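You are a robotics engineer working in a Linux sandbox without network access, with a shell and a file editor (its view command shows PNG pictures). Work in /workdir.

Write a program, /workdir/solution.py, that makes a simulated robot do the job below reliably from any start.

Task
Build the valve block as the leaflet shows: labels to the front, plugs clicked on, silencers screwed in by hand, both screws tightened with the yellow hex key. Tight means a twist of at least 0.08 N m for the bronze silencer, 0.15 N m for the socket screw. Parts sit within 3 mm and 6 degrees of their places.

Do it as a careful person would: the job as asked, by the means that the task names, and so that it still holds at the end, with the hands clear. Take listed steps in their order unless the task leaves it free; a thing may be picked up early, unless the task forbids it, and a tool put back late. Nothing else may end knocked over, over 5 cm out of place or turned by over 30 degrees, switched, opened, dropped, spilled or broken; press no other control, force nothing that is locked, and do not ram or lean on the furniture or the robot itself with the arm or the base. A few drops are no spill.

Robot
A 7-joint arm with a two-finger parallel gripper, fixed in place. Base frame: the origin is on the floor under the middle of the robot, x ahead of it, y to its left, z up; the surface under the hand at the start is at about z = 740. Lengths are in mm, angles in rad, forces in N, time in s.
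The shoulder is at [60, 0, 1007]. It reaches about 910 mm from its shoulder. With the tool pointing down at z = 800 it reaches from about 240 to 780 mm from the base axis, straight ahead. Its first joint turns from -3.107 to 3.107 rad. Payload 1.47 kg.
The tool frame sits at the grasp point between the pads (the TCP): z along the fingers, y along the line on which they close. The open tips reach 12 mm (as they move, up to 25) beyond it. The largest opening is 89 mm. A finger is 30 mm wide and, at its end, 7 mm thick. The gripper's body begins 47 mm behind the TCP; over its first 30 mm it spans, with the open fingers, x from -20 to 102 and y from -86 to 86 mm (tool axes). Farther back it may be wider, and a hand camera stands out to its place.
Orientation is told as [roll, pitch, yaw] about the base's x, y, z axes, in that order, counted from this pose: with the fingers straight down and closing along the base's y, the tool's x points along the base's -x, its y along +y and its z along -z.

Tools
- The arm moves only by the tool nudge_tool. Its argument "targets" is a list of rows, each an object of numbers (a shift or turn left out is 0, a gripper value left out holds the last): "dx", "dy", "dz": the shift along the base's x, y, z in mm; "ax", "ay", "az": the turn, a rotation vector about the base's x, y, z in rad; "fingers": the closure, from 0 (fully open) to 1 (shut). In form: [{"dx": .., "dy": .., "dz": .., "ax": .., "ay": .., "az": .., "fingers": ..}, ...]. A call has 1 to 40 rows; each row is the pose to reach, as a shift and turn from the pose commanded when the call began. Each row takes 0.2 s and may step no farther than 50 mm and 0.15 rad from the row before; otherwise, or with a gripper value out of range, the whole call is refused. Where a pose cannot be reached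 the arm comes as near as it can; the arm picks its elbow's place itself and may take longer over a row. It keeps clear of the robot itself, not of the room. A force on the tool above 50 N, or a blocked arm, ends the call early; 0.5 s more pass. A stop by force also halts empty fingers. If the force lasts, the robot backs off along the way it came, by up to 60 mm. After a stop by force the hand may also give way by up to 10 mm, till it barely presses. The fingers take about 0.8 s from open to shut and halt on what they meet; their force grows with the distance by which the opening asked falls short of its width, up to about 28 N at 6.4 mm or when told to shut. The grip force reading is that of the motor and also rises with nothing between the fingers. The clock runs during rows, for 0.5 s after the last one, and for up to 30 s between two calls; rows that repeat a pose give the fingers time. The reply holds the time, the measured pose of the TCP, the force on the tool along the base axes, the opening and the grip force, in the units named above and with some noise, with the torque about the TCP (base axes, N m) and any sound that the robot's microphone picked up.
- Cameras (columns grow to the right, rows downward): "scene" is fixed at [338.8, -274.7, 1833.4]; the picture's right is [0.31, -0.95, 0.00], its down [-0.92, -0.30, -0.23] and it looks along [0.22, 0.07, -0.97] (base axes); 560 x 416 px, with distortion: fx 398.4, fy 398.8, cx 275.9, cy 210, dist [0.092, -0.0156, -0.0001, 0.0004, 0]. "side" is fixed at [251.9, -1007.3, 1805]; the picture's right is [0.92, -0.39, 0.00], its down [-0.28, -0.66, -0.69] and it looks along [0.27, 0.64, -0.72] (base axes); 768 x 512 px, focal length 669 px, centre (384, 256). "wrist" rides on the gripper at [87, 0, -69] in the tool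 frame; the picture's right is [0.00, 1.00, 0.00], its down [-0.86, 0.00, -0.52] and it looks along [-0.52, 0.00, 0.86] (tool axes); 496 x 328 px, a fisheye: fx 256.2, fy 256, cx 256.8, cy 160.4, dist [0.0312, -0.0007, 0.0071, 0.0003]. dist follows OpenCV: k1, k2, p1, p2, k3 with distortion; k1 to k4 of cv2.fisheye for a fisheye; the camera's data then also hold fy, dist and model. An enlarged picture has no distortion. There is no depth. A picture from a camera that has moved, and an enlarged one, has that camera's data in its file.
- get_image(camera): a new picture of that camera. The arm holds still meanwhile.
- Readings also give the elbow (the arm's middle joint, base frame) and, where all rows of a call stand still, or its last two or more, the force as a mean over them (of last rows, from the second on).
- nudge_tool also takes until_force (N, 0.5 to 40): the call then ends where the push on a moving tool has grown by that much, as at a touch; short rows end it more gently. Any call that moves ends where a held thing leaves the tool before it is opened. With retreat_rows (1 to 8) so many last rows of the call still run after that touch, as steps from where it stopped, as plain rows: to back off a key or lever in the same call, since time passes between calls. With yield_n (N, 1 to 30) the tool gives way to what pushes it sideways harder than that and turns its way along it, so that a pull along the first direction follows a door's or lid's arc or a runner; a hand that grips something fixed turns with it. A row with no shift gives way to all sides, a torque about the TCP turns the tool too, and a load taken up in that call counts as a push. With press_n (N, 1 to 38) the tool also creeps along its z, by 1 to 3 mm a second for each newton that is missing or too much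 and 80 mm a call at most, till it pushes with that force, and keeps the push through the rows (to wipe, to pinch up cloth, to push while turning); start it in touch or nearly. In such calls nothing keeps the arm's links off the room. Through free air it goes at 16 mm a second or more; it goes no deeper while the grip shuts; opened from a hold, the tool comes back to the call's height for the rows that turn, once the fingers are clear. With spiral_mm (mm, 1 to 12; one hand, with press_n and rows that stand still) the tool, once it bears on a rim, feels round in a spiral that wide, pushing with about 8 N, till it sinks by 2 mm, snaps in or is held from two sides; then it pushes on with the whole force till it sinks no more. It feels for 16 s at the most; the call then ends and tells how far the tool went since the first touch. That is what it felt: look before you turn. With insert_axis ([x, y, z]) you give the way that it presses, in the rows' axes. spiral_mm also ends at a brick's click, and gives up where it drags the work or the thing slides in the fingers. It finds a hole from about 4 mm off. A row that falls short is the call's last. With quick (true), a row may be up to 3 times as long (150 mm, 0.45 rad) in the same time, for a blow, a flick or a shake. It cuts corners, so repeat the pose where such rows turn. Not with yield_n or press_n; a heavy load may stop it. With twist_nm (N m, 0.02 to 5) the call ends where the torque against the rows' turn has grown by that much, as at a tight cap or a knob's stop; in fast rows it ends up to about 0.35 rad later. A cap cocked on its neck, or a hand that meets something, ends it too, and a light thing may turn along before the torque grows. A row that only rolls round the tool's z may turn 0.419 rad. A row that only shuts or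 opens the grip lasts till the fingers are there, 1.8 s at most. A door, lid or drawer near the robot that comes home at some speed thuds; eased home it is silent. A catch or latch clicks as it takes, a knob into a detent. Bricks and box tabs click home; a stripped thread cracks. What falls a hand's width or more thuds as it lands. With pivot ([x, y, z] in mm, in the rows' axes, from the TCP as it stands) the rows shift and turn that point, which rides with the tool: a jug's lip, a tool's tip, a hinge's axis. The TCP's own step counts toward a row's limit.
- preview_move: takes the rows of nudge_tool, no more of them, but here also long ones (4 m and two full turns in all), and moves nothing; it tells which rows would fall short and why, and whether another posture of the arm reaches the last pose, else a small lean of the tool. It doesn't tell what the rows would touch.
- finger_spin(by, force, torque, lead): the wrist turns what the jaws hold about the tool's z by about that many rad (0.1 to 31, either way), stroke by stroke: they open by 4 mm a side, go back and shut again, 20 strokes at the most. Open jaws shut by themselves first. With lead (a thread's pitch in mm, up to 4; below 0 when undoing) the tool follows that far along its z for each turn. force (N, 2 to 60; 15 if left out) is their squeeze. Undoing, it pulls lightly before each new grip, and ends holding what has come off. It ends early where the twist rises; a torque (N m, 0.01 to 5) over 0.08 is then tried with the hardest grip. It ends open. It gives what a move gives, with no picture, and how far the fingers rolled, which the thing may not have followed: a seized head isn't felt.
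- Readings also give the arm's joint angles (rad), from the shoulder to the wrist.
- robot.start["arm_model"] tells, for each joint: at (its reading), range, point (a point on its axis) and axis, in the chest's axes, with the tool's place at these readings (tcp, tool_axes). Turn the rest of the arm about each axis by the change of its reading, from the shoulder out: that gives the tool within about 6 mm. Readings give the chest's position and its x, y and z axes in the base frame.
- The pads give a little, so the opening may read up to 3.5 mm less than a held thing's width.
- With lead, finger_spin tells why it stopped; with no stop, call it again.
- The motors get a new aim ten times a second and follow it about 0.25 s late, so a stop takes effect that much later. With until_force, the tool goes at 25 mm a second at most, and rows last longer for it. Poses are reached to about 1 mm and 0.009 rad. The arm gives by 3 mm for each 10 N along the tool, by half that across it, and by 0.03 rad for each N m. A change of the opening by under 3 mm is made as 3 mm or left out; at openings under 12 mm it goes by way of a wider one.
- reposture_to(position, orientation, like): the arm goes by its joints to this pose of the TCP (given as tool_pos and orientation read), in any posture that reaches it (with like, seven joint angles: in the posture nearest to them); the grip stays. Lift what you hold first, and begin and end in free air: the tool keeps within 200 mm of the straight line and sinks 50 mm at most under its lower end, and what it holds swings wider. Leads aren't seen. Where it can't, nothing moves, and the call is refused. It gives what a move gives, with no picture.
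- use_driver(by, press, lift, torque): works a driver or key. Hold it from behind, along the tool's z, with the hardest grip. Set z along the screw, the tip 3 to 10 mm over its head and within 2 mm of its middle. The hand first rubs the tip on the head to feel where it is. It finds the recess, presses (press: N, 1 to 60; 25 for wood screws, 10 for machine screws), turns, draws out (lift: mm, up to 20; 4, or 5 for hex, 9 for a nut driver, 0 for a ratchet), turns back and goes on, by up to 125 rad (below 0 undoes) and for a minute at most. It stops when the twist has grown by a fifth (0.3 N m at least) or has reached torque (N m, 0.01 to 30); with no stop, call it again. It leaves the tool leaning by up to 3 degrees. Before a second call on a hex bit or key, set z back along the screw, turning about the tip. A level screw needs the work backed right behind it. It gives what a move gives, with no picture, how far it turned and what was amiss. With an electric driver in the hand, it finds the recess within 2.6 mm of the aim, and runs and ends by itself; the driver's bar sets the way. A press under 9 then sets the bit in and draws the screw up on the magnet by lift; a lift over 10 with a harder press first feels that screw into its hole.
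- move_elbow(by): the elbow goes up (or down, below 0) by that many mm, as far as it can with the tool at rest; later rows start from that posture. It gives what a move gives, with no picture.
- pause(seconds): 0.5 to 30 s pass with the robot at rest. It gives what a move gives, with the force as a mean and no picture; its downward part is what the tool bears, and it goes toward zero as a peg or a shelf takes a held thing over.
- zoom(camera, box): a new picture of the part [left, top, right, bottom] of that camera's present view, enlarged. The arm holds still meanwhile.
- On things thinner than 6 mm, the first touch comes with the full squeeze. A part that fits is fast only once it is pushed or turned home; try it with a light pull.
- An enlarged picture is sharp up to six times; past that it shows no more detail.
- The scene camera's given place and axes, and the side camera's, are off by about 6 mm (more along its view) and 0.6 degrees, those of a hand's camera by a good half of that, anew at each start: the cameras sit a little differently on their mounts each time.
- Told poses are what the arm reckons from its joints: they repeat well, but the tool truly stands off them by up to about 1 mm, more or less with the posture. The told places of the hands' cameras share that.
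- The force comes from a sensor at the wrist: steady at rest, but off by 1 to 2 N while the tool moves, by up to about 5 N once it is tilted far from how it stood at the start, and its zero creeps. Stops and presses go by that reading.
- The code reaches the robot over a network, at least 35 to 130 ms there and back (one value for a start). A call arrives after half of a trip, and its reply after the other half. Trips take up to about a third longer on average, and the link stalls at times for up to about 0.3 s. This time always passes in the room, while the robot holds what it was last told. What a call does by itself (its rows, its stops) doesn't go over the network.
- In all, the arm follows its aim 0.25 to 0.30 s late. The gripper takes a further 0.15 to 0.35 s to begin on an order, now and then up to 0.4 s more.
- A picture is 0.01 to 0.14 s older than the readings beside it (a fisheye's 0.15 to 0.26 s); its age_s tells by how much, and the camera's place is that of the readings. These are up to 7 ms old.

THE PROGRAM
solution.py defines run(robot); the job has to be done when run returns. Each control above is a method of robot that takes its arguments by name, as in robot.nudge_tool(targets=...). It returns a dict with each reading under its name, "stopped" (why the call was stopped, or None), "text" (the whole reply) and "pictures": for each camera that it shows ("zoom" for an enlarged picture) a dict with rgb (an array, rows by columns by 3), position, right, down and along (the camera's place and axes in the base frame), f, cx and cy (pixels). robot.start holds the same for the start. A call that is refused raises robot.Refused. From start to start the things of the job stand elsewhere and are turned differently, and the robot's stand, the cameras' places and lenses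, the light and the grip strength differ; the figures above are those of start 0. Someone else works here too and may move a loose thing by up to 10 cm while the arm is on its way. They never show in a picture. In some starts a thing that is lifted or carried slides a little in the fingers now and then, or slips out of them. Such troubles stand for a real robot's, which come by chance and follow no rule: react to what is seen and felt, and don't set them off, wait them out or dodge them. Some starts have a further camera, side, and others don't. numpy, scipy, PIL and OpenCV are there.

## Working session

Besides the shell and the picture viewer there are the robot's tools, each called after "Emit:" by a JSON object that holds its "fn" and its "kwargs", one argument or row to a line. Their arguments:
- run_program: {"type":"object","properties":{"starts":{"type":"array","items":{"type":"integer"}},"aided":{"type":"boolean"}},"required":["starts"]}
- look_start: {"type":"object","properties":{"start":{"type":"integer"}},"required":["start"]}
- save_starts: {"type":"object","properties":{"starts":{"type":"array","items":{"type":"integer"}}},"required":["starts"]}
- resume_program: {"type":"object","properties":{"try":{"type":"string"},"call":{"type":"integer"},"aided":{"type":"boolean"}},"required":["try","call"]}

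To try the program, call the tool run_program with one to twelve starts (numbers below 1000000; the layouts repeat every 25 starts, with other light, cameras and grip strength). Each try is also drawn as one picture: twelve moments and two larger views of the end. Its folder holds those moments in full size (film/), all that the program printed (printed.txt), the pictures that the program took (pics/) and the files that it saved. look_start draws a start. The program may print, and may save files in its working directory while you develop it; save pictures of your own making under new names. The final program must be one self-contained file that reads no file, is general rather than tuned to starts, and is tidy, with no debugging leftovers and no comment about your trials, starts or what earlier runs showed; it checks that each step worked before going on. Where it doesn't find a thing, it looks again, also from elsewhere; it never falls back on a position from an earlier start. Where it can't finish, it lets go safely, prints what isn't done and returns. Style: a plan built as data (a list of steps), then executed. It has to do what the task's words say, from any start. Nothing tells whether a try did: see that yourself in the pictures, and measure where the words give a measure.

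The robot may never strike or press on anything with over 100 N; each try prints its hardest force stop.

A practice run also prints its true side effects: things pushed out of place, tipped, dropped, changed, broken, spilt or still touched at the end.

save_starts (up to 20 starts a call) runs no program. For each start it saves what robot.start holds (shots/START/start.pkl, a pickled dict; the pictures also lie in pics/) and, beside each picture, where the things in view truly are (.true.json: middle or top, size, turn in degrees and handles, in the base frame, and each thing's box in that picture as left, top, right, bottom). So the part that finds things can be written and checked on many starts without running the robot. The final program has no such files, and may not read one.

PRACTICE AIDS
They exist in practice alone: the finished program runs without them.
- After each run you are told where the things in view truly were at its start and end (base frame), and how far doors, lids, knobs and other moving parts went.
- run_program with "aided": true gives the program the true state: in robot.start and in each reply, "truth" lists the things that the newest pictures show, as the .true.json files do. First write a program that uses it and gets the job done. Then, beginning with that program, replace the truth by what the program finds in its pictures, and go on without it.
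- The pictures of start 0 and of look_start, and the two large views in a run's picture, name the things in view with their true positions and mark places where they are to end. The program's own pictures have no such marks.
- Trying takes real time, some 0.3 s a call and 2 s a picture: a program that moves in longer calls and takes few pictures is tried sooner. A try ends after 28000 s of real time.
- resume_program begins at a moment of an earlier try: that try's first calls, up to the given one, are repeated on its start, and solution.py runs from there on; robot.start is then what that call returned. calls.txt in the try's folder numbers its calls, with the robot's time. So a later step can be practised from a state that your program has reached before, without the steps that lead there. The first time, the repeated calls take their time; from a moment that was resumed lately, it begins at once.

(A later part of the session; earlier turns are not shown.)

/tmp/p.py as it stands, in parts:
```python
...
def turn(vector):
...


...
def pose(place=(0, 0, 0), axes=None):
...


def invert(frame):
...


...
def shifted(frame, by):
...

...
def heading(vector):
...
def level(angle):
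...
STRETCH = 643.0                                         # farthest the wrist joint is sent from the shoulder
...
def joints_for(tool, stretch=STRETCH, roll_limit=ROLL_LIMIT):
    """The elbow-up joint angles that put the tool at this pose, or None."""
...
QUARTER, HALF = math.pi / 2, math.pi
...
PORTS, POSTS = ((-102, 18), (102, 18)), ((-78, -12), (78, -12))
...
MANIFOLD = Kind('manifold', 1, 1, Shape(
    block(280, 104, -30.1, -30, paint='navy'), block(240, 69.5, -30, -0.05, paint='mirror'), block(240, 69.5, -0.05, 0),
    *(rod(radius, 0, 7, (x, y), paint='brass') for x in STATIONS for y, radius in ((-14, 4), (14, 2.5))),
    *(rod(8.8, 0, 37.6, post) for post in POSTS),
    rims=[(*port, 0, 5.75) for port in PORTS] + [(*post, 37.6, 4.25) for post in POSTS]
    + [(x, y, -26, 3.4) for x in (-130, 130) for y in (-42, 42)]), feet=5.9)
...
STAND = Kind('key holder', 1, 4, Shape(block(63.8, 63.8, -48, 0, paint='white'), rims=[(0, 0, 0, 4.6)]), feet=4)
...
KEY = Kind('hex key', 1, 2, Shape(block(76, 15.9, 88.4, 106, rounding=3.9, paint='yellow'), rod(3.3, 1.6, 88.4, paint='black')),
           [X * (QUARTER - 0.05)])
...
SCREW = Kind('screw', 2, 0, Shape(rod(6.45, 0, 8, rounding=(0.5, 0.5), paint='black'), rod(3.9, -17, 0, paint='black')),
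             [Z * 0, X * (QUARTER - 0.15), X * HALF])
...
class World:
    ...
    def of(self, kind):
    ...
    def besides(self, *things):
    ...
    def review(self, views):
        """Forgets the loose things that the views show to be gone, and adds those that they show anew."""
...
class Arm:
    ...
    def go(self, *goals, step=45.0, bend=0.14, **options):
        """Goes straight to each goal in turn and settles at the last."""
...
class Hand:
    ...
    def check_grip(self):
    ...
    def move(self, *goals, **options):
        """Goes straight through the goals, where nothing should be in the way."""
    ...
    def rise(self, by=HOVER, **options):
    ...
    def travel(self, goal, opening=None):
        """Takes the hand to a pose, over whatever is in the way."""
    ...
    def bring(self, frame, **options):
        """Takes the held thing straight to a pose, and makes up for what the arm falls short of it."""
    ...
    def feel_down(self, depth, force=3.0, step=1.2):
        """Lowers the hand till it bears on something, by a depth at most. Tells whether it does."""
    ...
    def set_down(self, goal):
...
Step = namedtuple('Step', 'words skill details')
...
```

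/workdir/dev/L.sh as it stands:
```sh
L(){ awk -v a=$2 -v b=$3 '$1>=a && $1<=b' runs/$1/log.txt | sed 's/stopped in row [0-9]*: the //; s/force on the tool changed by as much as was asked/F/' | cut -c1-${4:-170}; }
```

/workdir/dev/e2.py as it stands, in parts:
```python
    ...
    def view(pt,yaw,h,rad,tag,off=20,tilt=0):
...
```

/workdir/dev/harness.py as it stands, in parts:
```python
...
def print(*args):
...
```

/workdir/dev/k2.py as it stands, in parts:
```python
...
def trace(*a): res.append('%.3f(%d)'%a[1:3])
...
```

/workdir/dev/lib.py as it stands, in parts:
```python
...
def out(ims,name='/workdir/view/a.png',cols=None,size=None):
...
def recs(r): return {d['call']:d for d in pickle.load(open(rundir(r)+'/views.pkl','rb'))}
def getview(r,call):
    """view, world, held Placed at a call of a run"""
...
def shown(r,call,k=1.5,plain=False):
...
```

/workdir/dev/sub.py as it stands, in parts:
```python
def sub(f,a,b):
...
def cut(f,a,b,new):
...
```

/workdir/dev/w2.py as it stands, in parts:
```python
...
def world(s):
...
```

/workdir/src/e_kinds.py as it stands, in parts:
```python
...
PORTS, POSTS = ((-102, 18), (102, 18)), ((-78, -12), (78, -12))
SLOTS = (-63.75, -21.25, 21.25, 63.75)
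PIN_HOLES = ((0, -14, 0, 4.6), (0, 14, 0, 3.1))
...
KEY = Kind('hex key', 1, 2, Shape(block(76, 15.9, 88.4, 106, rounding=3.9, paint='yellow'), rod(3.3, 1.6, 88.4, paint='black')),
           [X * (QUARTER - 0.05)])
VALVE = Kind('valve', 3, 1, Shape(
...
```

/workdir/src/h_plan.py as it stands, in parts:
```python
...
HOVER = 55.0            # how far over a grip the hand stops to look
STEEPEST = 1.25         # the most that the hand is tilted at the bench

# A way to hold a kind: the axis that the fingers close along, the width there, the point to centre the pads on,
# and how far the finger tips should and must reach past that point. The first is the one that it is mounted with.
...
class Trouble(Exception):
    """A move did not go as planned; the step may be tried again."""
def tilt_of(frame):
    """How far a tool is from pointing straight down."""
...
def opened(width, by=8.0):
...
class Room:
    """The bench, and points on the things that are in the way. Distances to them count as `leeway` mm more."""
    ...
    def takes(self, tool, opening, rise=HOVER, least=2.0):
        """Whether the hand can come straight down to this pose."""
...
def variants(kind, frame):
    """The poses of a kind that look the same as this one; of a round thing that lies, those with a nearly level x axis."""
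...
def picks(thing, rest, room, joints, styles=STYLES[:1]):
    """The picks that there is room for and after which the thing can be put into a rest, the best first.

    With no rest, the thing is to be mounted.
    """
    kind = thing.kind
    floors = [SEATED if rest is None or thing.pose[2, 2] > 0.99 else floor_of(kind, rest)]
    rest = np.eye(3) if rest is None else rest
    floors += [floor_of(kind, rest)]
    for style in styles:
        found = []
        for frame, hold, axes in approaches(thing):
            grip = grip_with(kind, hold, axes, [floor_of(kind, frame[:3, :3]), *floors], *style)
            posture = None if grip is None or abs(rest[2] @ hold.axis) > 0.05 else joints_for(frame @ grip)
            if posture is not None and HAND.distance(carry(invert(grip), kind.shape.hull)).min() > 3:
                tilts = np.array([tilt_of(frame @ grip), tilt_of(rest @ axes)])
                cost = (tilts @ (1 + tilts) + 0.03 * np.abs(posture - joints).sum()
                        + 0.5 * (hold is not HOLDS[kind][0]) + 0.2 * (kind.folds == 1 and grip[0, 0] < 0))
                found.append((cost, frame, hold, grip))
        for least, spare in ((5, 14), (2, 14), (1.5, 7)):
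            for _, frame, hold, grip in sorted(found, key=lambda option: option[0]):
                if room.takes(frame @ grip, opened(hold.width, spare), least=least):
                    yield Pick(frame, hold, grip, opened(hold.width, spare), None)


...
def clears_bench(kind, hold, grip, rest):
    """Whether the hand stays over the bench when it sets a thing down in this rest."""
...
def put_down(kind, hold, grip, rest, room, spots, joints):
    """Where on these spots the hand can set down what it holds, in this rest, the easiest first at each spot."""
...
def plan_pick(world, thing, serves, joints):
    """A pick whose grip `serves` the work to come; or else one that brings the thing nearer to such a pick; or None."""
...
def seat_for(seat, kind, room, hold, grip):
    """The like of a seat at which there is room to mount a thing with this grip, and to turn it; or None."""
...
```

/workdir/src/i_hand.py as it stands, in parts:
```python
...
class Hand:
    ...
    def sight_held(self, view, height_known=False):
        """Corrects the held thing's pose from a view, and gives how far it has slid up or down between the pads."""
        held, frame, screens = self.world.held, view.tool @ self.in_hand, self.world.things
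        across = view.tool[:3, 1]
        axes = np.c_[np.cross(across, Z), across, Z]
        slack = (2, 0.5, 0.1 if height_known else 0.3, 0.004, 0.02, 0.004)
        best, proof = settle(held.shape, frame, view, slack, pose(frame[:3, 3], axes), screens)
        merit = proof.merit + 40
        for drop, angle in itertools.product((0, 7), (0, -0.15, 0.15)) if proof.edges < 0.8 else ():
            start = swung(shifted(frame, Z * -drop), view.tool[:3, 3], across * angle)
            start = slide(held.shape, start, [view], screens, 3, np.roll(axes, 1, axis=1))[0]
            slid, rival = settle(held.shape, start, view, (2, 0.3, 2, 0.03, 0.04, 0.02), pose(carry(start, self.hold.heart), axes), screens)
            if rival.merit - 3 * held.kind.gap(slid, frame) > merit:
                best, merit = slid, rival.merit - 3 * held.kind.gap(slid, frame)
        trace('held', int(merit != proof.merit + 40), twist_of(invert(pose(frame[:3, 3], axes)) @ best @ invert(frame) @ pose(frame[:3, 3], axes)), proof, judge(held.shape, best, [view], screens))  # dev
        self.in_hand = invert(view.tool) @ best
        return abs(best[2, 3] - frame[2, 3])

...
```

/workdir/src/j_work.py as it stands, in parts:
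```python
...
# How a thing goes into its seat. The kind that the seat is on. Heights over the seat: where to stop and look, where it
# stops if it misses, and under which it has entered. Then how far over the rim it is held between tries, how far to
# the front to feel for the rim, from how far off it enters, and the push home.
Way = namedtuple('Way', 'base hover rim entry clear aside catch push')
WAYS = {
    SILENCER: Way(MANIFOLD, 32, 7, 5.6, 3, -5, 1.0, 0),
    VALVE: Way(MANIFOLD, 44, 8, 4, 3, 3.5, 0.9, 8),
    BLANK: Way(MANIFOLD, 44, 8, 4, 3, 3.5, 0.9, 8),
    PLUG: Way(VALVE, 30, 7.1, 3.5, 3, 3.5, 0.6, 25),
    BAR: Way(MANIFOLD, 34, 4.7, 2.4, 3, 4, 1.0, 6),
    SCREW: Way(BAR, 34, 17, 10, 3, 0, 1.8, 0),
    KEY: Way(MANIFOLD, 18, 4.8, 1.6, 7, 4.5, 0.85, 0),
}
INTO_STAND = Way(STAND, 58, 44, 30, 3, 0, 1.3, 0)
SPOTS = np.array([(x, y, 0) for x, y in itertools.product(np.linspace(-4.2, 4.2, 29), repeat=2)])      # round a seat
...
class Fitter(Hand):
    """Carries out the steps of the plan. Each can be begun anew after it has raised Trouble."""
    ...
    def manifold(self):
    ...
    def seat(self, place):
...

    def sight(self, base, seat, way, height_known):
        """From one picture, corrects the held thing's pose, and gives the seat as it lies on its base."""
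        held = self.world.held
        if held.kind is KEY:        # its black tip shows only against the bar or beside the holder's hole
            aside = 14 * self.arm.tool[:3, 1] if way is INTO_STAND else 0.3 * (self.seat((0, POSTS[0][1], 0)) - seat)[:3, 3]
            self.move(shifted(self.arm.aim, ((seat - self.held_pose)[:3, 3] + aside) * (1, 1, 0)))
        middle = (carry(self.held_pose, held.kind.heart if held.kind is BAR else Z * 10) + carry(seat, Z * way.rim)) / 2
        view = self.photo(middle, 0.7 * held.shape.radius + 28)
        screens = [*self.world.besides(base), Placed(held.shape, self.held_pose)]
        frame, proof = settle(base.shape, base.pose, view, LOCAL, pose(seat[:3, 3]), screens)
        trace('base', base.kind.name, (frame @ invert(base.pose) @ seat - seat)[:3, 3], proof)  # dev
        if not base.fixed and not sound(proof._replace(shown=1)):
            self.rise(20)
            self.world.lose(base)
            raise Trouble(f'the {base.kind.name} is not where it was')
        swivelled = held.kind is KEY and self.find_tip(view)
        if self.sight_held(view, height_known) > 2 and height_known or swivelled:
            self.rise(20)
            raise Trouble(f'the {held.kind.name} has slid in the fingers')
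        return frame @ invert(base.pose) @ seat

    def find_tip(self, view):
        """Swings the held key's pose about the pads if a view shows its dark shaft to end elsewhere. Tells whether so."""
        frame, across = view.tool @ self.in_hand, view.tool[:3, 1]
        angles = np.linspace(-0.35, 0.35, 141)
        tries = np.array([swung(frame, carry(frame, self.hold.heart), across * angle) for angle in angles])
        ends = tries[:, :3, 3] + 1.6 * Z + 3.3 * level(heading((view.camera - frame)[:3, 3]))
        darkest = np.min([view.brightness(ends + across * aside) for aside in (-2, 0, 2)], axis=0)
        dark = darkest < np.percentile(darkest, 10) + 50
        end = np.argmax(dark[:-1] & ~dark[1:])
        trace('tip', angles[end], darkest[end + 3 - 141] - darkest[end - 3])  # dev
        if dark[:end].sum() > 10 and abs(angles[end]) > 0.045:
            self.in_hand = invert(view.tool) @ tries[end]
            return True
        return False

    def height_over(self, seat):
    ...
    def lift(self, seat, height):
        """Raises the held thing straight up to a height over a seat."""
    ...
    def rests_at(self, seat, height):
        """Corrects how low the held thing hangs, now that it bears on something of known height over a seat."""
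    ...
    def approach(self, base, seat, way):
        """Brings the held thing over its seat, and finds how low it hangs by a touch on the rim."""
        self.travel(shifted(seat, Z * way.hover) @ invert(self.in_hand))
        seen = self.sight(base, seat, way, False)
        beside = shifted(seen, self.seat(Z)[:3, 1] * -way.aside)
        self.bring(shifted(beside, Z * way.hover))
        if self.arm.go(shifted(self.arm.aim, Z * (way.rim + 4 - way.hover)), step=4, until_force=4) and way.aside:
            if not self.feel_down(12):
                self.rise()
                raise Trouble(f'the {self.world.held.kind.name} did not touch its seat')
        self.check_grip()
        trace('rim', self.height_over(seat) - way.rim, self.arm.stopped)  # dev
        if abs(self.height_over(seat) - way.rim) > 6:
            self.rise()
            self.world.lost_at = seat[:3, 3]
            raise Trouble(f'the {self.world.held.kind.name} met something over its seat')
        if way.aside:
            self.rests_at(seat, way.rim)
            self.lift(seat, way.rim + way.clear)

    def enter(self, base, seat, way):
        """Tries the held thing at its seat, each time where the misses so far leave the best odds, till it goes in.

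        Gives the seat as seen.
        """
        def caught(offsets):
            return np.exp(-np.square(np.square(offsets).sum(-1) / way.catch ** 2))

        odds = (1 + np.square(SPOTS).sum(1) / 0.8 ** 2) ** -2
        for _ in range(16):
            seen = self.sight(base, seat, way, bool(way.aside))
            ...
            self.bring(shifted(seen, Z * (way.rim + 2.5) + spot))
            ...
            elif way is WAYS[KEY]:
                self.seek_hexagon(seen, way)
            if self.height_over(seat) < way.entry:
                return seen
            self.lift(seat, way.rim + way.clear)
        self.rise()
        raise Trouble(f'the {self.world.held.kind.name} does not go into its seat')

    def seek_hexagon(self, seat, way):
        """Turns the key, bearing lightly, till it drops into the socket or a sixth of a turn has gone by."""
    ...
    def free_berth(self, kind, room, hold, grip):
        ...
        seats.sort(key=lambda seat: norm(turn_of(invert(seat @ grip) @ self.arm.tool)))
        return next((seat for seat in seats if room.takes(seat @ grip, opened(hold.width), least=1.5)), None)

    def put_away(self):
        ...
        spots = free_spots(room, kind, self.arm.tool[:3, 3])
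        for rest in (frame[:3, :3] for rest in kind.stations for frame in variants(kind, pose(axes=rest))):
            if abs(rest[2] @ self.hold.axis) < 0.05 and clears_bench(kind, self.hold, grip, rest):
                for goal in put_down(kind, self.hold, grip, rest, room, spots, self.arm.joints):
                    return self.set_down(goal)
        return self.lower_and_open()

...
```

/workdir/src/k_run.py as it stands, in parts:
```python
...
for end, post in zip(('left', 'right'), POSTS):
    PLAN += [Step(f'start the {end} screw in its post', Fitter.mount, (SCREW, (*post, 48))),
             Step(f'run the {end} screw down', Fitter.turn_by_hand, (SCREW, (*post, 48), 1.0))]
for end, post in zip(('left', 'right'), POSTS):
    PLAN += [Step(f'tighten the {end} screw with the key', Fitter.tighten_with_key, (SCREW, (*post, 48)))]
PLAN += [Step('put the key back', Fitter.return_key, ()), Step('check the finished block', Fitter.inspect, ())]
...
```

View /workdir/view/a.png

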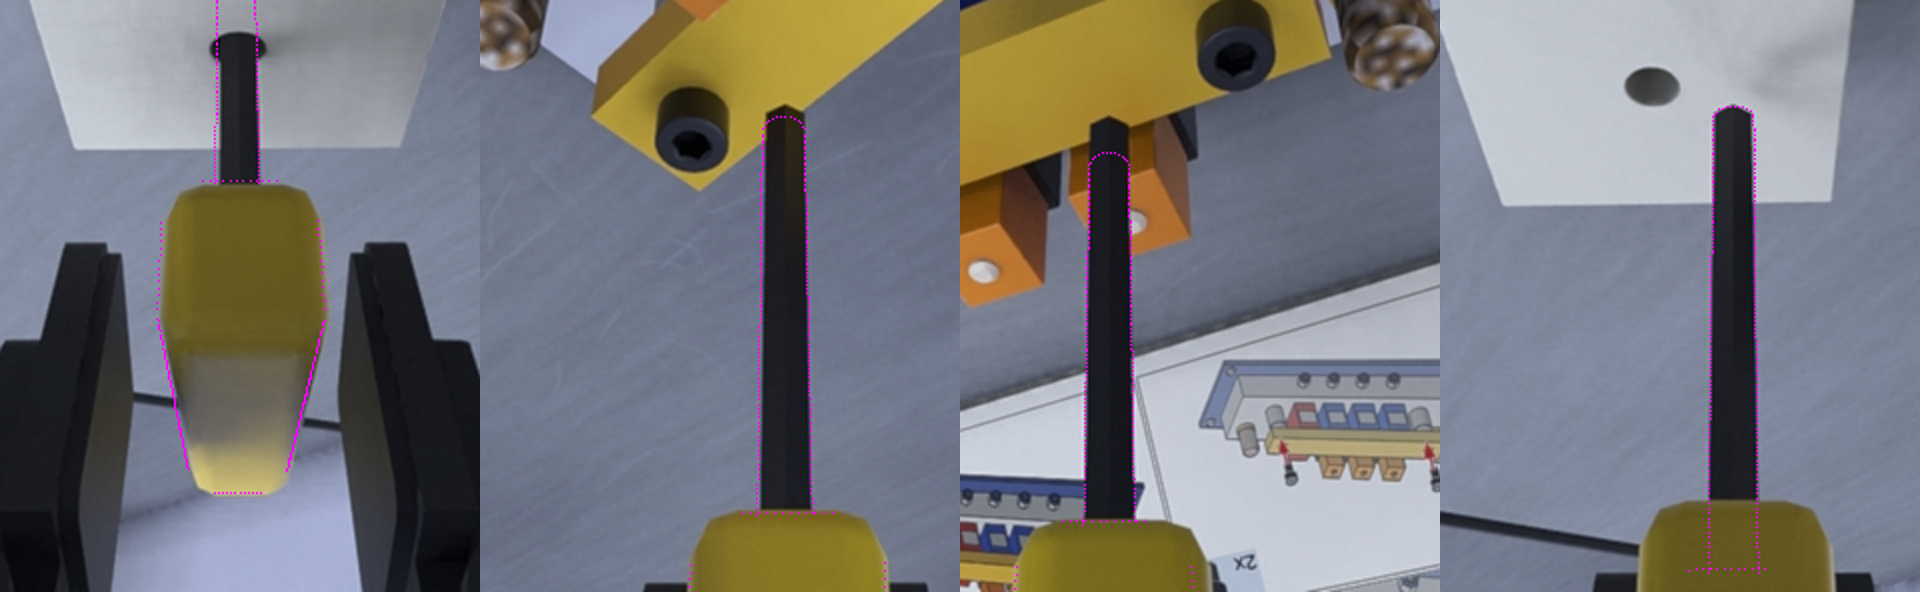

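```bash
cd /workdir; cat dev/sub.py; cat > /tmp/e1.py <<'E'
exec(open('/workdir/dev/sub.py').read())
sub('e_kinds',"[X * (QUARTER - 0.05)])","[X * (QUARTER - 0.05), Y * (QUARTER - 0.362)])")
sub('h_plan',"STEEPEST = 1.25         # the most that the hand is tilted at the bench\n",
 "STEEPEST = 1.25         # the most that the hand is tilted at the bench\nKEY_STRETCH = STRETCH - 22      # leaves enough reach to put the key back after it has slid in the fingers\n")
sub('h_plan',"""            posture = None if grip is None or abs(rest[2] @ hold.axis) > 0.05 else joints_for(frame @ grip)
""","""            if grip is None or abs(rest[2] @ hold.axis) > 0.05:
                continue
            posture = joints_for(frame @ grip, KEY_STRETCH if kind is KEY else STRETCH)
""")
sub('i_hand',"""        for drop, angle in itertools.product((0, 7), (0, -0.15, 0.15)) if proof.edges < 0.8 else ():
""","""        doubtful = proof.edges < 0.8 and held.kind is not KEY       # the key's slides are found by its tip and by touch
        for drop, angle in itertools.product((0, 7), (0, -0.15, 0.15)) if doubtful else ():
""")
sub('j_work',"""# stops if it misses, and under which it has entered. Then how far over the rim it is held between tries, how far to
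# the front to feel for the rim, from how far off it enters, and the push home.""","""# stops if it misses, and under which it has entered. Then how far over the rim it is held between tries, how far
# aside it is first let down to feel how low it hangs, from how far off it enters, and the push home.""")
sub('j_work',"KEY: Way(MANIFOLD, 18, 4.8, 1.6, 7, 4.5, 0.85, 0),","KEY: Way(MANIFOLD, 18, 4.8, 1.6, 7, 23, 0.85, 0),")
sub('j_work',"INTO_STAND = Way(STAND, 58, 44, 30, 3, 0, 1.3, 0)","INTO_STAND = Way(STAND, 60, 44, 30, 7, 14, 1.3, 0)")
sub('j_work',"""    def sight(self, base, seat, way, height_known):
""","""    def landing(self, seat, way):
        \"\"\"The shift from a seat to the spot on a level top where the held thing is first let down.\"\"\"
        if way is INTO_STAND:
            return way.aside * self.arm.tool[:3, 1] + Z * way.rim
        if way is WAYS[KEY]:
            to_bar = (self.seat((0, POSTS[0][1], BAR_TOP)) - seat)[:3, 3]
            return way.aside * level(heading(to_bar)) + Z * to_bar[2]
        return way.aside * -self.manifold.pose[:3, 1] + Z * way.rim

    def sight(self, base, seat, way, height_known):
""")
sub('j_work',"""            aside = 14 * self.arm.tool[:3, 1] if way is INTO_STAND else 0.3 * (self.seat((0, POSTS[0][1], 0)) - seat)[:3, 3]
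            self.move(shifted(self.arm.aim, ((seat - self.held_pose)[:3, 3] + aside) * (1, 1, 0)))
""","""            self.move(shifted(self.arm.aim, ((seat - self.held_pose)[:3, 3] + self.landing(seat, way)) * (1, 1, 0)))
""")
sub('j_work',"swivelled = held.kind is KEY and self.find_tip(view)\n","swivelled = held.kind is KEY and self.find_tip(view) > 0.07\n")
sub('j_work',"""if a view shows its dark shaft to end elsewhere. Tells whether so.\"\"\"""","""if a view shows its dark shaft to end elsewhere. Gives how far.\"\"\"""")
sub('j_work',"""        if dark[:end].sum() > 10 and abs(angles[end]) > 0.045:
            self.in_hand = invert(view.tool) @ tries[end]
            return True
        return False
""","""        if dark[:end].sum() <= 10 or abs(angles[end]) < 0.022:
            return 0.0
        self.in_hand = invert(view.tool) @ tries[end]
        return abs(angles[end])
""")
cut('j_work',"        \"\"\"Brings the held thing over its seat, and finds how low","    def enter(",'''        """Brings the held thing over its seat, and finds how low it hangs by a touch beside it."""
        self.travel(shifted(seat, Z * way.hover) @ invert(self.in_hand))
        landing = self.landing(seat, way)
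        self.bring(shifted(self.sight(base, seat, way, False), np.r_[landing[:2], way.hover]))
        if self.arm.go(shifted(self.arm.aim, Z * (landing[2] + 4 - way.hover)), step=4, until_force=4) and way.aside:
            if not self.feel_down(9 + way.clear):
                self.rise()
                raise Trouble(f'the {self.world.held.kind.name} did not touch its seat')
        self.check_grip()
        trace('rim', self.height_over(seat) - landing[2], self.arm.stopped)  # dev
        if abs(self.height_over(seat) - landing[2]) > 2 * way.clear:
            self.rise()
            self.world.lost_at = seat[:3, 3]
            raise Trouble(f'the {self.world.held.kind.name} met something over its seat')
        if way.aside:
            self.rests_at(seat, landing[2])
            self.lift(seat, way.rim + way.clear)

''')
sub('j_work',"""                self.seek_hexagon(seen, way)
""","""                self.seek_hexagon(seen, way)
            elif way.entry <= self.height_over(seat) < way.rim - 0.6:       # on the lead-in, down which a push takes it
                self.feel_down(way.rim - way.entry + 4, 8)
                trace('pushed', (self.held_pose - seen)[:3, 3], self.arm.force)  # dev
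""")
sub('j_work',"""        return next((seat for seat in seats if room.takes(seat @ grip, opened(hold.width), least=1.5)), None)
""","""        seats = [seat for seat in seats if self.world.held or joints_for(seat @ grip, KEY_STRETCH) is not None]
        return next((seat for seat in seats if room.takes(seat @ grip, opened(hold.width), least=1.5)), None)
""")
sub('j_work',"""        for rest in (frame[:3, :3] for rest in kind.stations for frame in variants(kind, pose(axes=rest))):
            if abs(rest[2] @ self.hold.axis) < 0.05 and clears_bench(kind, self.hold, grip, rest):
                for goal in put_down(kind, self.hold, grip, rest, room, spots, self.arm.joints):
                    return self.set_down(goal)
""","""        rests = [frame[:3, :3] for rest in kind.stations for frame in variants(kind, pose(axes=rest))]
        for lean, rest in itertools.product((0, 0.15, -0.15, 0.3, -0.3, 0.45, -0.45), rests):
            leaning = rest @ turn(self.hold.axis * lean)
            if abs(rest[2] @ self.hold.axis) < 0.05 and clears_bench(kind, self.hold, grip, leaning):
                for goal in put_down(kind, self.hold, grip, leaning, room, spots, self.arm.joints):
                    return self.set_down(goal)
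""")
sub('e_kinds',"SLOTS = (","BAR_TOP = 48\nSLOTS = (")
sub('k_run',"(SCREW, (*post, 48))),\n             Step(f'run the {end} screw down', Fitter.turn_by_hand, (SCREW, (*post, 48), 1.0))]","(SCREW, (*post, BAR_TOP))),\n             Step(f'run the {end} screw down', Fitter.turn_by_hand, (SCREW, (*post, BAR_TOP), 1.0))]")
sub('k_run',"Fitter.tighten_with_key, (SCREW, (*post, 48)))]","Fitter.tighten_with_key, (SCREW, (*post, BAR_TOP)))]")
E
python3 /tmp/e1.py && python3 dev/build.py && ls /tmp/world*.pkl; cat dev/x2.py
```

```text
def sub(f,a,b):
    s=open('/workdir/src/'+f).read(); assert s.count(a)==1,(s.count(a),a); open('/workdir/src/'+f,'w').write(s.replace(a,b))
def cut(f,a,b,new):
    s=open('/workdir/src/'+f).read(); i=s.index(a); j=s.index(b,i) if b else len(s); open('/workdir/src/'+f,'w').write(s[:i]+new+s[j:])

import random
DROPS=('silencer','screw'); _approach=Fitter.approach; _dropped=set(); _rnd=random.Random()
def approach(self, base, seat, way):
    held=self.world.held; key=(held.kind.name, *seat[:2,3].round(-1))
    if held.kind.name in DROPS and key not in _dropped and base.fixed:
        _dropped.add(key); _rnd.seed(int(seat[0,3]*100))
        goal=shifted(seat,Z*way.hover)@invert(self.in_hand); share=_rnd.uniform(0.1,0.7)
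        place=self.arm.aim[:3,3]*(1-share)+goal[:3,3]*share; place[2]=max(self.arm.aim[2,3],goal[2,3])+_rnd.uniform(0,20)
        self.travel(pose(place,turn(level(_rnd.uniform(0,7))*0.15)@self.arm.aim[:3,:3]))
        self.world.held=None; self.arm.grip(opened(self.hold.width)); self.arm.rest(); self.world.lost_at=np.r_[place[:2],BENCH]
        raise Trouble('DROPPED on purpose at %s'%place.round())
    return _approach(self,base,seat,way)
Fitter.approach=approachTraceback (most recent call last):
  File "/tmp/e1.py", line 2, in <module>
    sub('e_kinds',"[X * (QUARTER - 0.05)])","[X * (QUARTER - 0.05), Y * (QUARTER - 0.362)])")
    ~~~^^^^^^^^^^^^^^^^^^^^^^^^^^^^^^^^^^^^^^^^^^^^^^^^^^^^^^^^^^^^^^^^^^^^^^^^^^^^^^^^^^^^^^
  File "<string>", line 2, in sub
FileNotFoundError: [Errno 2] No such file or directory: '/workdir/src/e_kinds'
```

```bash
cd /workdir; sed -i "s#open('/workdir/src/'+f#open('/workdir/src/'+f.removesuffix('.py')+'.py'#g" dev/sub.py; cat dev/sub.py; python3 /tmp/e1.py && python3 dev/build.py && ls /tmp/world*.pkl; cat dev/build.py
```

```text
def sub(f,a,b):
    s=open('/workdir/src/'+f.removesuffix('.py')+'.py').read(); assert s.count(a)==1,(s.count(a),a); open('/workdir/src/'+f.removesuffix('.py')+'.py','w').write(s.replace(a,b))
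def cut(f,a,b,new):
    s=open('/workdir/src/'+f.removesuffix('.py')+'.py').read(); i=s.index(a); j=s.index(b,i) if b else len(s); open('/workdir/src/'+f.removesuffix('.py')+'.py','w').write(s[:i]+new+s[j:])
2066 lines
/tmp/world0.pkl
/tmp/world1.pkl
/tmp/world10.pkl
/tmp/world11.pkl
/tmp/world2.pkl
/tmp/world3.pkl
/tmp/world4.pkl
/tmp/world5.pkl
/tmp/world6.pkl
/tmp/world7.pkl
/tmp/world8.pkl
/tmp/world9.pkl
"""build.py [prod] | [last=N] [resume=RUN:STEP] [skip=a,b]"""
import sys,glob,subprocess
a=dict(x.split('=') if '=' in x else (x,1) for x in sys.argv[1:])
s=''.join(open(f).read() for f in sorted(glob.glob('/workdir/src/*.py')))
if 'prod' in a:
    s=''.join(l for l in s.splitlines(True) if not l.rstrip().endswith('# dev')); assert 'trace' not in s
else:
    r=a.get('resume'); r=r and (r.split(':')[0],int(r.split(':')[1]))
    s+='\nRESUME, LAST, SKIP = %r, %s, (%s)\n'%(r,a.get('last'),a['skip']+',' if 'skip' in a else '')+open('/workdir/dev/harness.py').read()
    if 'exp' in a: s+=open(a['exp']).read()
    if r:
        import pickle; print('resume at call',pickle.load(open('/workdir/runs/%s/state%02d.pkl'%r,'rb'))['calls'])
open(a.get('out','/workdir/solution.py'),'w').write(s); compile(s,'s','exec'); print(len(s.splitlines()),'lines')
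import ast,builtins,symtable,re
top=symtable.symtable(s,'s','exec'); G={x.get_name() for x in top.get_symbols() if x.is_assigned() or x.is_imported() or x.is_namespace()}|set(dir(builtins))
used=set()
def walk(t):
    for x in t.get_symbols():
        if x.is_referenced() and (x.is_global() or t is top):
            used.add(x.get_name())
            if x.get_name() not in G: print('UNDEFINED',x.get_name(),'in',t.get_name())
    for c in t.get_children(): walk(c)
walk(top)
tree=ast.parse(s); attrs={n.attr for n in ast.walk(tree) if isinstance(n,ast.Attribute) and isinstance(n.ctx,ast.Load)}
defs={n.name for n in ast.walk(tree) if isinstance(n,ast.FunctionDef)}|{n.attr for n in ast.walk(tree) if isinstance(n,ast.Attribute) and isinstance(n.ctx,ast.Store)}
for n in ast.walk(tree):
    if isinstance(n,ast.Attribute) and ast.unparse(n.value) in('self','self.arm','self.world','arm','world','view','room') and n.attr not in defs and n.attr not in('__dict__',): print('NO ATTR',ast.unparse(n))
if 'prod' in a:
    print('unused:',sorted((G-set(dir(builtins)))-used-{'run'}),sorted(n.name for c in tree.body if isinstance(c,ast.ClassDef) for n in c.body if isinstance(n,ast.FunctionDef) and n.name not in attrs and n.name[0]!='_'))
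    print('long lines:',sum(len(l)>130 for l in s.splitlines()))
```

```bash
cd /workdir; cat > /tmp/d6.py <<'E'
exec(open('/workdir/dev/lib.py').read())
def trace(*a):
    if a[0] in('noticed','examined'): print(a[0],a[1],np.round(a[2][:3,3],1),np.round(a[2][2,:3],2),np.round(a[3],2))
for c in (1035,1038):
    v,W,held=getview('029_start125',c); t=time.time(); W.review([v]); print(c,time.time()-t)
    for k in W.of(KEY):
        print(k.middle); M=W.of(MANIFOLD)[0].pose; seat=M@pose((-78,-12,52))
        serves=lambda h,g: seat_for(seat,KEY,Room(W.besides(k)),h,g) is not None
        p=plan_pick(W,k,serves,joints_for(v.tool)); print(p and (p.hold.width,tilt_of(p.pose@p.grip),tilt_of(p.grip),p.goal))
E
python3 /tmp/d6.py; python3 dev/w2.py 0 3 4 11 | sed 's/.*scr//'
```

```text
noticed hex key [ 459.8 -229.   744.2] [-0.94 -0.    0.35] [1247.72    1.      0.92    0.74  286.3 ]
1035 0.20884156227111816
[ 460.19140501 -279.26699828  763.27210501]
(16, 0.6850824592294349, 0.5235987755982994, None)
noticed hex key [ 458.  -229.3  744.1] [-0.93 -0.    0.36] [1625.1     1.      0.99    0.99  329.65]
1038 0.21244573593139648
[ 458.98614311 -279.5832294   763.25718223]
(16, 0.6840462071500962, 0.5235987755982994, None)
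:w13 t0.09 +0 1s | hex:w16 t0.44 +56 0s | hex:w16 t0.44 +34 0s
:w13 t0.00 +0 1s | hex:w76 t0.35 +0 0s | hex:w76 t0.35 +0 0s
:w13 t0.00 +13 1s | hex:w76 t0.09 +34 1s | hex:w76 t0.09 +0 0s
:w13 t0.00 +13 1s | hex:w76 t0.35 +12 1s | hex:w76 t0.35 +0 0s
```

Emit:
{"fn": "run_program", "kwargs": {
  "starts": [150,105,107,108]
}}

```text
start 150: the program ran to its end; ended at 934 s after 495 calls; force stops 0; side effects: none; picture: runs/030_start150/film.png
truly, at the start (base frame, mm): air valve middle [752.0, 191.0, 760.0], turned -117.0 degrees; air valve middle [770.0, 118.0, 760.0], turned -109.0 degrees; air valve middle [658.0, 73.0, 760.0], turned -76.0 degrees; blanking block middle [676.0, 314.0, 757.0], turned 173.0 degrees; clamp bar middle [390.0, -218.0, 747.0], turned 39.0 degrees; indicator plug middle [536.0, 89.0, 749.0], turned 167.0 degrees; indicator plug middle [698.0, 125.0, 753.0], turned -64.0 degrees; indicator plug middle [645.0, 10.0, 753.0], turned -99.0 degrees; bronze silencer middle [554.0, -422.0, 778.0], turned -101.0 degrees; socket screw middle [538.0, -505.0, 761.0], turned -101.0 degrees; bronze silencer middle [546.0, -463.0, 778.0], turned -101.0 degrees; socket screw middle [531.0, -546.0, 761.0], turned -101.0 degrees
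truly, at the end (base frame, mm): air valve middle [641.0, -196.0, 796.0], turned -90.0 degrees; air valve middle [641.0, -164.0, 796.0], turned -90.0 degrees; air valve middle [640.0, -132.0, 796.0], turned -90.0 degrees; blanking block middle [640.0, -228.0, 793.0], turned -90.0 degrees; clamp bar middle [628.0, -179.0, 817.0], turned 90.0 degrees; indicator plug middle [655.0, -196.0, 823.0], turned 90.0 degrees; indicator plug middle [654.0, -132.0, 823.0], turned -90.0 degrees; indicator plug middle [655.0, -164.0, 823.0], turned 90.0 degrees; bronze silencer middle [658.0, -78.0, 789.0], turned -66.0 degrees; socket screw middle [628.0, -102.0, 821.0], turned 20.0 degrees; bronze silencer middle [658.0, -282.0, 789.0], turned -6.0 degrees; socket screw middle [531.0, -546.0, 761.0], turned -100.0 degrees
[462] start the right screw in its post: the screw is not where it was
[483] start the right screw in its post: the screw is not where it was
[493] start the right screw in its post: there is no room to look from
[493] start the right screw in its post: there is no room to look from
[493] start the right screw in its post: there is no room to look from
[493] start the right screw in its post: there is no room to look from
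[493] start the right screw in its post: there is no room to look from
[493] start the right screw in its post: there is no room to look from
[493] start the right screw in its post: there is no room to look from
[493] start the right screw in its post: there is no room to look from
[495] Not done from step 18 start the right screw in its post

start 105: the program ran to its end; ended at 1126 s after 607 calls; force stops 0; side effects: none; picture: runs/030_start105/film.png
truly, at the start (base frame, mm): air valve middle [750.0, 153.0, 760.0], turned -98.0 degrees; air valve middle [689.0, 100.0, 760.0], turned -96.0 degrees; air valve middle [756.0, -14.0, 760.0], turned -145.0 degrees; blanking block middle [757.0, 214.0, 757.0], turned -57.0 degrees; clamp bar middle [440.0, -177.0, 747.0], turned -98.0 degrees; indicator plug middle [586.0, 155.0, 753.0], turned -41.0 degrees; indicator plug middle [520.0, 53.0, 753.0], turned -64.0 degrees; indicator plug middle [730.0, -95.0, 753.0], turned -130.0 degrees; bronze silencer middle [569.0, -376.0, 778.0], turned -114.0 degrees; socket screw middle [535.0, -452.0, 761.0], turned -114.0 degrees; bronze silencer middle [552.0, -414.0, 778.0], turned -114.0 degrees; socket screw middle [518.0, -491.0, 761.0], turned -114.0 degrees
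truly, at the end (base frame, mm): air valve middle [640.0, -196.0, 796.0], turned -89.0 degrees; air valve middle [640.0, -164.0, 796.0], turned -91.0 degrees; air valve middle [640.0, -132.0, 796.0], turned -90.0 degrees; blanking block middle [640.0, -228.0, 793.0], turned -90.0 degrees; clamp bar middle [628.0, -180.0, 817.0], turned -90.0 degrees; indicator plug middle [654.0, -164.0, 823.0], turned 89.0 degrees; indicator plug middle [654.0, -195.0, 823.0], turned 91.0 degrees; indicator plug middle [654.0, -132.0, 823.0], turned 90.0 degrees; bronze silencer middle [658.0, -78.0, 789.0], turned -115.0 degrees; socket screw middle [486.0, -366.0, 745.0], turned 176.0 degrees; bronze silencer middle [658.0, -282.0, 789.0], turned -14.0 degrees; socket screw middle [628.0, -102.0, 820.0], turned 124.0 degrees
[220] put a valve on station 3: the valve slipped out of the fingers
[353] put a plug on valve 2: the plug slipped out of the fingers
[389] put a plug on valve 2: the plug slipped out of the fingers
[408] put a plug on valve 2: the plug slipped out of the fingers
[526] start the left screw in its post: the screw slipped out of the fingers
[601] start the right screw in its post: the screw is not where it was
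[605] start the right screw in its post: there is no room to look from
[605] start the right screw in its post: there is no room to look from
[605] start the right screw in its post: there is no room to look from
[605] start the right screw in its post: there is no room to look from
[605] start the right screw in its post: there is no room to look from
[605] start the right screw in its post: there is no room to look from
[605] start the right screw in its post: there is no room to look from
[605] start the right screw in its post: there is no room to look from
[605] start the right screw in its post: there is no room to look from
[607] Not done from step 18 start the right screw in its post

start 107: the program ran to its end; ended at 1288 s after 789 calls; force stops 0; side effects: none; picture: runs/030_start107/film.png
truly, at the start (base frame, mm): air valve middle [657.0, 337.0, 760.0], turned -96.0 degrees; air valve middle [700.0, 290.0, 760.0], turned -89.0 degrees; air valve middle [670.0, 212.0, 760.0], turned 32.0 degrees; blanking block middle [645.0, 456.0, 757.0], turned 89.0 degrees; clamp bar middle [463.0, 30.0, 747.0], turned 44.0 degrees; indicator plug middle [728.0, 358.0, 753.0], turned -61.0 degrees; indicator plug middle [468.0, 165.0, 753.0], turned -83.0 degrees; indicator plug middle [548.0, 163.0, 753.0], turned -99.0 degrees; bronze silencer middle [484.0, -172.0, 778.0], turned -75.0 degrees; socket screw middle [505.0, -254.0, 761.0], turned -75.0 degrees; bronze silencer middle [495.0, -213.0, 778.0], turned -75.0 degrees; socket screw middle [516.0, -294.0, 761.0], turned -75.0 degrees; t-handle hex key middle [629.0, -183.0, 801.0], turned -104.0 degrees; key holder middle [629.0, -183.0, 766.0], turned -104.0 degrees;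 parts holder middle [500.0, -233.0, 753.0], turned -75.0 degrees
truly, at the end (base frame, mm): air valve middle [640.0, 37.0, 796.0], turned -90.0 degrees; air valve middle [640.0, 4.0, 796.0], turned -90.0 degrees; air valve middle [640.0, 68.0, 796.0], turned -89.0 degrees; blanking block middle [640.0, -28.0, 793.0], turned -90.0 degrees; clamp bar middle [627.0, 20.0, 817.0], turned 90.0 degrees; indicator plug middle [654.0, 4.0, 823.0], turned 91.0 degrees; indicator plug middle [654.0, 69.0, 823.0], turned -89.0 degrees; indicator plug middle [654.0, 37.0, 823.0], turned 90.0 degrees; bronze silencer middle [658.0, 122.0, 789.0], turned -54.0 degrees; socket screw middle [628.0, 98.0, 819.0], turned -8.0 degrees; bronze silencer middle [658.0, -82.0, 789.0], turned -77.0 degrees; socket screw middle [628.0, -58.0, 820.0], turned -78.0 degrees; t-handle hex key middle [631.0, -182.0, 801.0], turned -104.0 degrees; key holder middle [629.0, -183.0, 766.0], turned -104.0 degrees; parts holder middle [500.0, -233.0, 753.0], turned -75.0 degrees
[789] done

start 108: the program ran to its end; ended at 1212 s after 709 calls; force stops 0; side effects: none; picture: runs/030_start108/film.png
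truly, at the start (base frame, mm): air valve middle [716.0, 288.0, 760.0], turned 124.0 degrees; air valve middle [791.0, 197.0, 760.0], turned -74.0 degrees; air valve middle [781.0, 122.0, 760.0], turned -99.0 degrees; blanking block middle [637.0, 380.0, 757.0], turned 146.0 degrees; clamp bar middle [432.0, -32.0, 747.0], turned 40.0 degrees; indicator plug middle [531.0, 207.0, 753.0], turned -106.0 degrees; indicator plug middle [509.0, 98.0, 753.0], turned -76.0 degrees; indicator plug middle [585.0, 136.0, 753.0], turned -94.0 degrees; bronze silencer middle [603.0, -321.0, 778.0], turned -106.0 degrees; socket screw middle [579.0, -401.0, 761.0], turned -106.0 degrees; bronze silencer middle [591.0, -361.0, 778.0], turned -106.0 degrees; socket screw middle [567.0, -442.0, 761.0], turned -106.0 degrees; parts holder middle [585.0, -381.0, 753.0], turned -106.0 degrees; t-handle hex key middle [711.0, -306.0, 801.0], turned -96.0 degrees; key holder middle [711.0, -306.0, 766.0], turned -96.0 degrees
truly, at the end (base frame, mm): air valve middle [640.0, -32.0, 796.0], turned -90.0 degrees; air valve middle [640.0, -96.0, 796.0], turned -90.0 degrees; air valve middle [640.0, -64.0, 796.0], turned -91.0 degrees; blanking block middle [640.0, -128.0, 793.0], turned -90.0 degrees; clamp bar middle [627.0, -81.0, 817.0], turned 90.0 degrees; indicator plug middle [654.0, -64.0, 823.0], turned -91.0 degrees; indicator plug middle [654.0, -32.0, 823.0], turned -91.0 degrees; indicator plug middle [654.0, -95.0, 823.0], turned 89.0 degrees; bronze silencer middle [658.0, 22.0, 789.0], turned -86.0 degrees; socket screw middle [628.0, -2.0, 819.0], turned 9.0 degrees; bronze silencer middle [658.0, -182.0, 789.0], turned -57.0 degrees; socket screw middle [628.0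, -158.0, 820.0], turned -104.0 degrees; t-handle hex key middle [712.0, -306.0, 801.0], turned -97.0 degrees
[351] put a plug on valve 3: the plug slipped out of the fingers
[671] put the key back: the key holder is not where it was
[709] done
```

```bash
cd /workdir; . dev/L.sh; L 030_start150 455 495 190 | grep -v " over \| wind " | uniq | head -50; echo; L 030_start105 520 545 190 | grep -v " over \| wind "; L 030_start105 595 607 190 | uniq; grep -h "noticed \(screw\|parts\)" runs/030_start150/log.txt runs/030_start105/log.txt;  L 030_start108 664 690 190
```

```text
 456  857.0 measured screw [-0.81  0.09  0.02] [-0.05  0.13  0.99][-0.    -0.001  0.   ] P(a182 s1.00 p0.80 e0.97 m82)
 456  857.0 ==== step 18 start the right screw in its post cpu 86
 462  869.5 !! start the right screw in its post: the screw is not where it was
 477  893.5 noticed screw <[276.4 453.1 746.3] yaw -1.59 zz 0.15> P(a157 s0.61 p0.91 e0.66 m52)
 483  903.4 !! start the right screw in its post: the screw is not where it was
 493  919.1 noticed screw <[1021.6  -72.8  757. ] yaw 0.08 zz 1.00> P(a266 s1.00 p0.98 e0.51 m28)
 493  919.1 !! start the right screw in its post: there is no room to look from
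 495  934.1 !! Not done from step 18 start the right screw in its post

 520  923.4 examined screw <[ 534.8 -452.   766.2] yaw 0.04 zz 1.00> P(a180 s1.00 p0.99 e0.99 m91) [(0, 0)]
 520  923.4 pick screw <[ 534.8 -452.   766.2] yaw 2.12 zz 1.00> 13 <[ 0.  0. 27.] yaw 1.57 zz -1.00> None
 523  928.2 before closing P(a182 s1.00 p0.99 e0.98 m91) 0.113
 525  931.2 >> held thing left the tool
 526  932.2 !! start the left screw in its post: the screw slipped out of the fingers
 529  938.4 noticed screw <[ 405.9 -806.9  746.3] yaw 1.73 zz 0.15> P(a160 s0.60 p0.94 e0.98 m66)
 531  943.9 examined screw <[ 518.  -491.4  766.3] yaw -0.17 zz 1.00> P(a180 s1.00 p0.96 e0.91 m79) [(0, 0)]
 531  943.9 pick screw <[ 518.  -491.4  766.3] yaw -0.30 zz 1.00> 13 <[ 0.  0. 27.] yaw 1.57 zz -1.00> None
 534  948.6 before closing P(a182 s1.00 p0.87 e0.97 m84) 0.490
 540  955.6 base clamp bar [ 0.1  -0.34  0.04] P(a2177 s0.64 p0.93 e0.99 m426)
 540  955.6 held 0 [ 0.43  0.11 -0.13][-0.    -0.008 -0.   ] P(a244 s1.00 p0.93 e0.71 m67) P(a244 s1.00 p0.93 e0.71 m67)
 542  959.2 rim 3.763 None
 543  959.2 base clamp bar [ 0.17 -0.19  0.02] P(a1757 s0.55 p0.98 e0.96 m373)
 543  959.2 held 0 [-0.71 -0.03 -0.  ][-0.     0.038  0.001] P(a247 s0.99 p0.92 e0.79 m87) P(a247 s0.99 p0.92 e0.79 m87)
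 601 1096.7 !! start the right screw in its post: the screw is not where it was
 605 1102.5 noticed screw <[  499.  -1147.    746.3] yaw -1.51 zz 0.15> P(a264 s1.00 p0.89 e0.57 m40)
 605 1102.5 !! start the right screw in its post: there is no room to look from
 607 1126.1 !! Not done from step 18 start the right screw in its post
  26   35.1 noticed parts holder <[ 542.4 -484.1  766. ] yaw 1.38 zz 1.00> P(a8689 s1.00 p0.93 e1.00 m1193)
  26   35.1 noticed screw <[ 538.4 -505.2  766.1] yaw 0.67 zz 1.00> P(a150 s1.00 p0.73 e0.99 m80)
  26   35.1 noticed screw <[593.3 450.7 746.3] yaw 1.26 zz 0.15> P(a267 s1.00 p0.82 e0.73 m74)
 477  893.5 noticed screw <[276.4 453.1 746.3] yaw -1.59 zz 0.15> P(a157 s0.61 p0.91 e0.66 m52)
 493  919.1 noticed screw <[1021.6  -72.8  757. ] yaw 0.08 zz 1.00> P(a266 s1.00 p0.98 e0.51 m28)
  26   37.6 noticed parts holder <[ 544.  -432.6  766. ] yaw 1.15 zz 1.00> P(a8655 s1.00 p0.93 e0.95 m1402)
  26   37.6 noticed screw <[ 518.  -490.6  766. ] yaw 0.75 zz 1.00> P(a153 s1.00 p0.84 e0.99 m86)
  26   37.6 noticed screw <[ 535.2 -452.5  766. ] yaw -1.03 zz 1.00> P(a160 s1.00 p0.84 e0.86 m64)
 529  938.4 noticed screw <[ 405.9 -806.9  746.3] yaw 1.73 zz 0.15> P(a160 s0.60 p0.94 e0.98 m66)
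 605 1102.5 noticed screw <[  499.  -1147.    746.3] yaw -1.51 zz 0.15> P(a264 s1.00 p0.89 e0.57 m40)
 665 1161.3 measured screw [ 0.49 -1.23 -0.  ] [ 0.22 -0.04  0.81][-0.     0.001  0.   ] P(a179 s1.00 p0.81 e0.98 m83)
 665 1161.3 ==== step 22 put the key back cpu 89
 670 1166.4 base key holder [-0.27 -1.29 -0.  ] P(a4937 s1.00 p0.90 e0.11 m50)
 671 1167.6 !! put the key back: the key holder is not where it was
 674 1171.4 noticed key holder <[ 710.2 -305.4  792. ] yaw 1.44 zz 1.00> P(a5340 s1.00 p0.99 e0.96 m931)
 678 1176.2 base key holder [ 0.2  -0.74  0.  ] P(a4887 s1.00 p0.99 e0.97 m891)
 678 1176.2 tip 0.000 109.957
 678 1176.2 held 0 [-0.46  0.08  0.15][-0.002  0.001  0.001] P(a2480 s0.75 p0.93 e0.96 m444) P(a2480 s0.75 p0.93 e0.96 m444)
 682 1181.9 rim -0.266 F
 685 1183.9 base key holder [ 0.62 -0.43  0.01] P(a4859 s1.00 p0.99 e0.98 m898)
 685 1183.9 tip -0.005 84.640
 685 1183.9 held 0 [-0.09 -0.13  0.02][ 0.001 -0.002  0.   ] P(a2482 s0.75 p0.90 e0.94 m418) P(a2482 s0.75 p0.90 e0.94 m418)
 687 1186.1 over [0. 0. 0.] [ 0.43 -0.11 46.47]
 689 1196.1 tap [0. 0. 0.] [ 0.75 -0.54 -0.03] [ 0.3 -1.1  1.4]
```

```bash
cd /workdir; python3 - <<'E'
exec(open('/workdir/dev/lib.py').read())
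print(sorted(recs('030_start150'))[:16], sorted(recs('030_start150'))[-22:]); print(sorted(recs('030_start105'))[-30:])
a=[shown('030_start105',c,0.9) for c in (529,598,601,605)]
R=sorted(recs('030_start150'))
a+=[shown('030_start150',c,0.9) for c in (R[4],459,477,493) if c in R]
out(a,cols=4)
E
```

```text
[3, 6, 8, 11, 14, 17, 20, 23, 26, 29, 32, 38, 43, 51, 54, 56] [382, 389, 392, 395, 401, 405, 413, 416, 418, 456, 459, 462, 466, 469, 472, 475, 477, 480, 483, 487, 490, 493]
[435, 438, 443, 450, 453, 459, 467, 470, 476, 482, 487, 496, 499, 505, 510, 517, 520, 523, 529, 531, 534, 540, 543, 551, 554, 556, 594, 597, 601, 605]Traceback (most recent call last):
  File "<stdin>", line 3, in <module>
  File "<string>", line 43, in shown
  File "<string>", line 34, in getview
KeyError: 598
```

View /workdir/view/a.png

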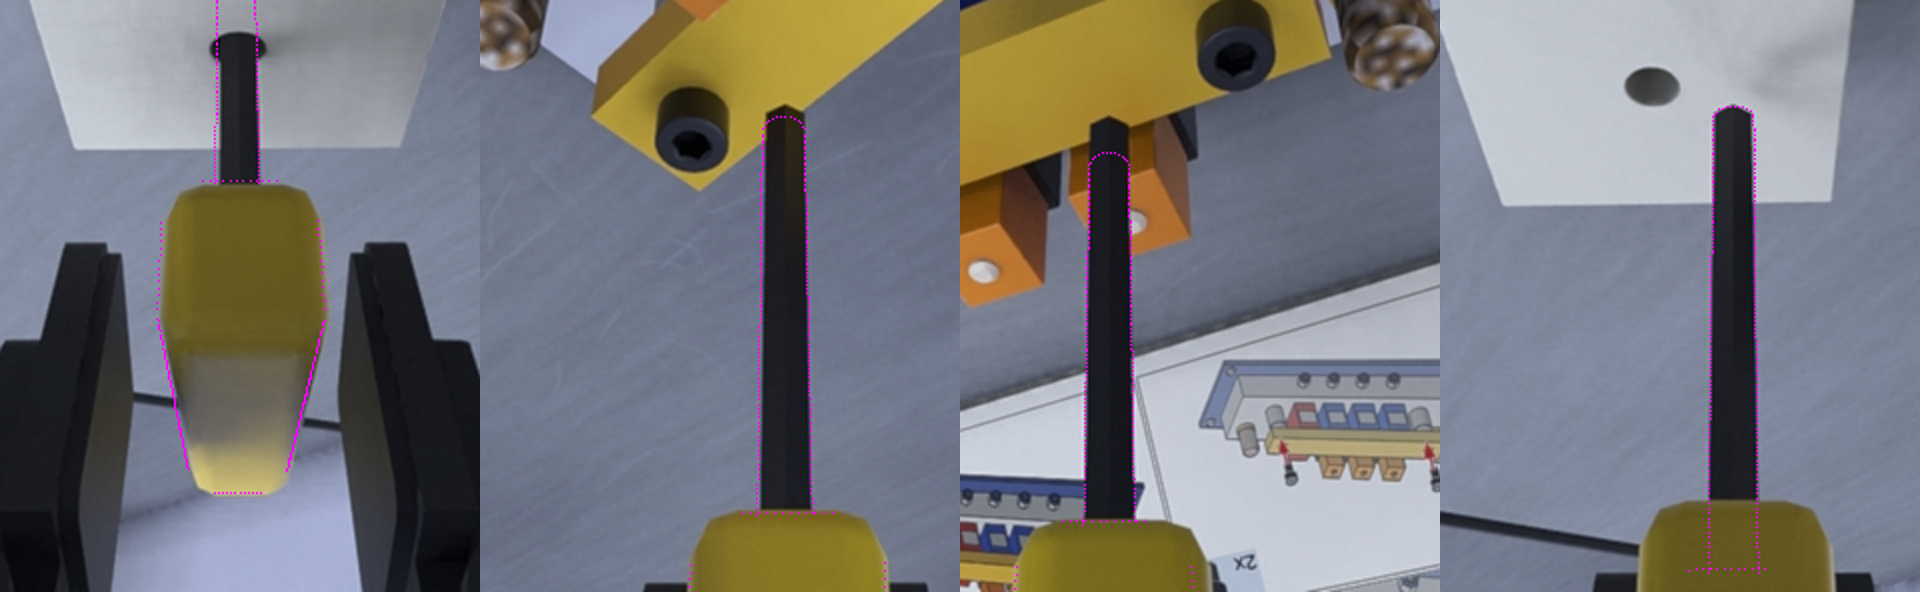

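```bash
cd /workdir; python3 - <<'E'
exec(open('/workdir/dev/lib.py').read())
a=[shown('030_start105',c,0.9) for c in (529,597,601,605)]
a+=[shown('030_start150',c,0.9) for c in (14,459,477,493)]
out(a,cols=4)
E
```

```text
(no output)
```

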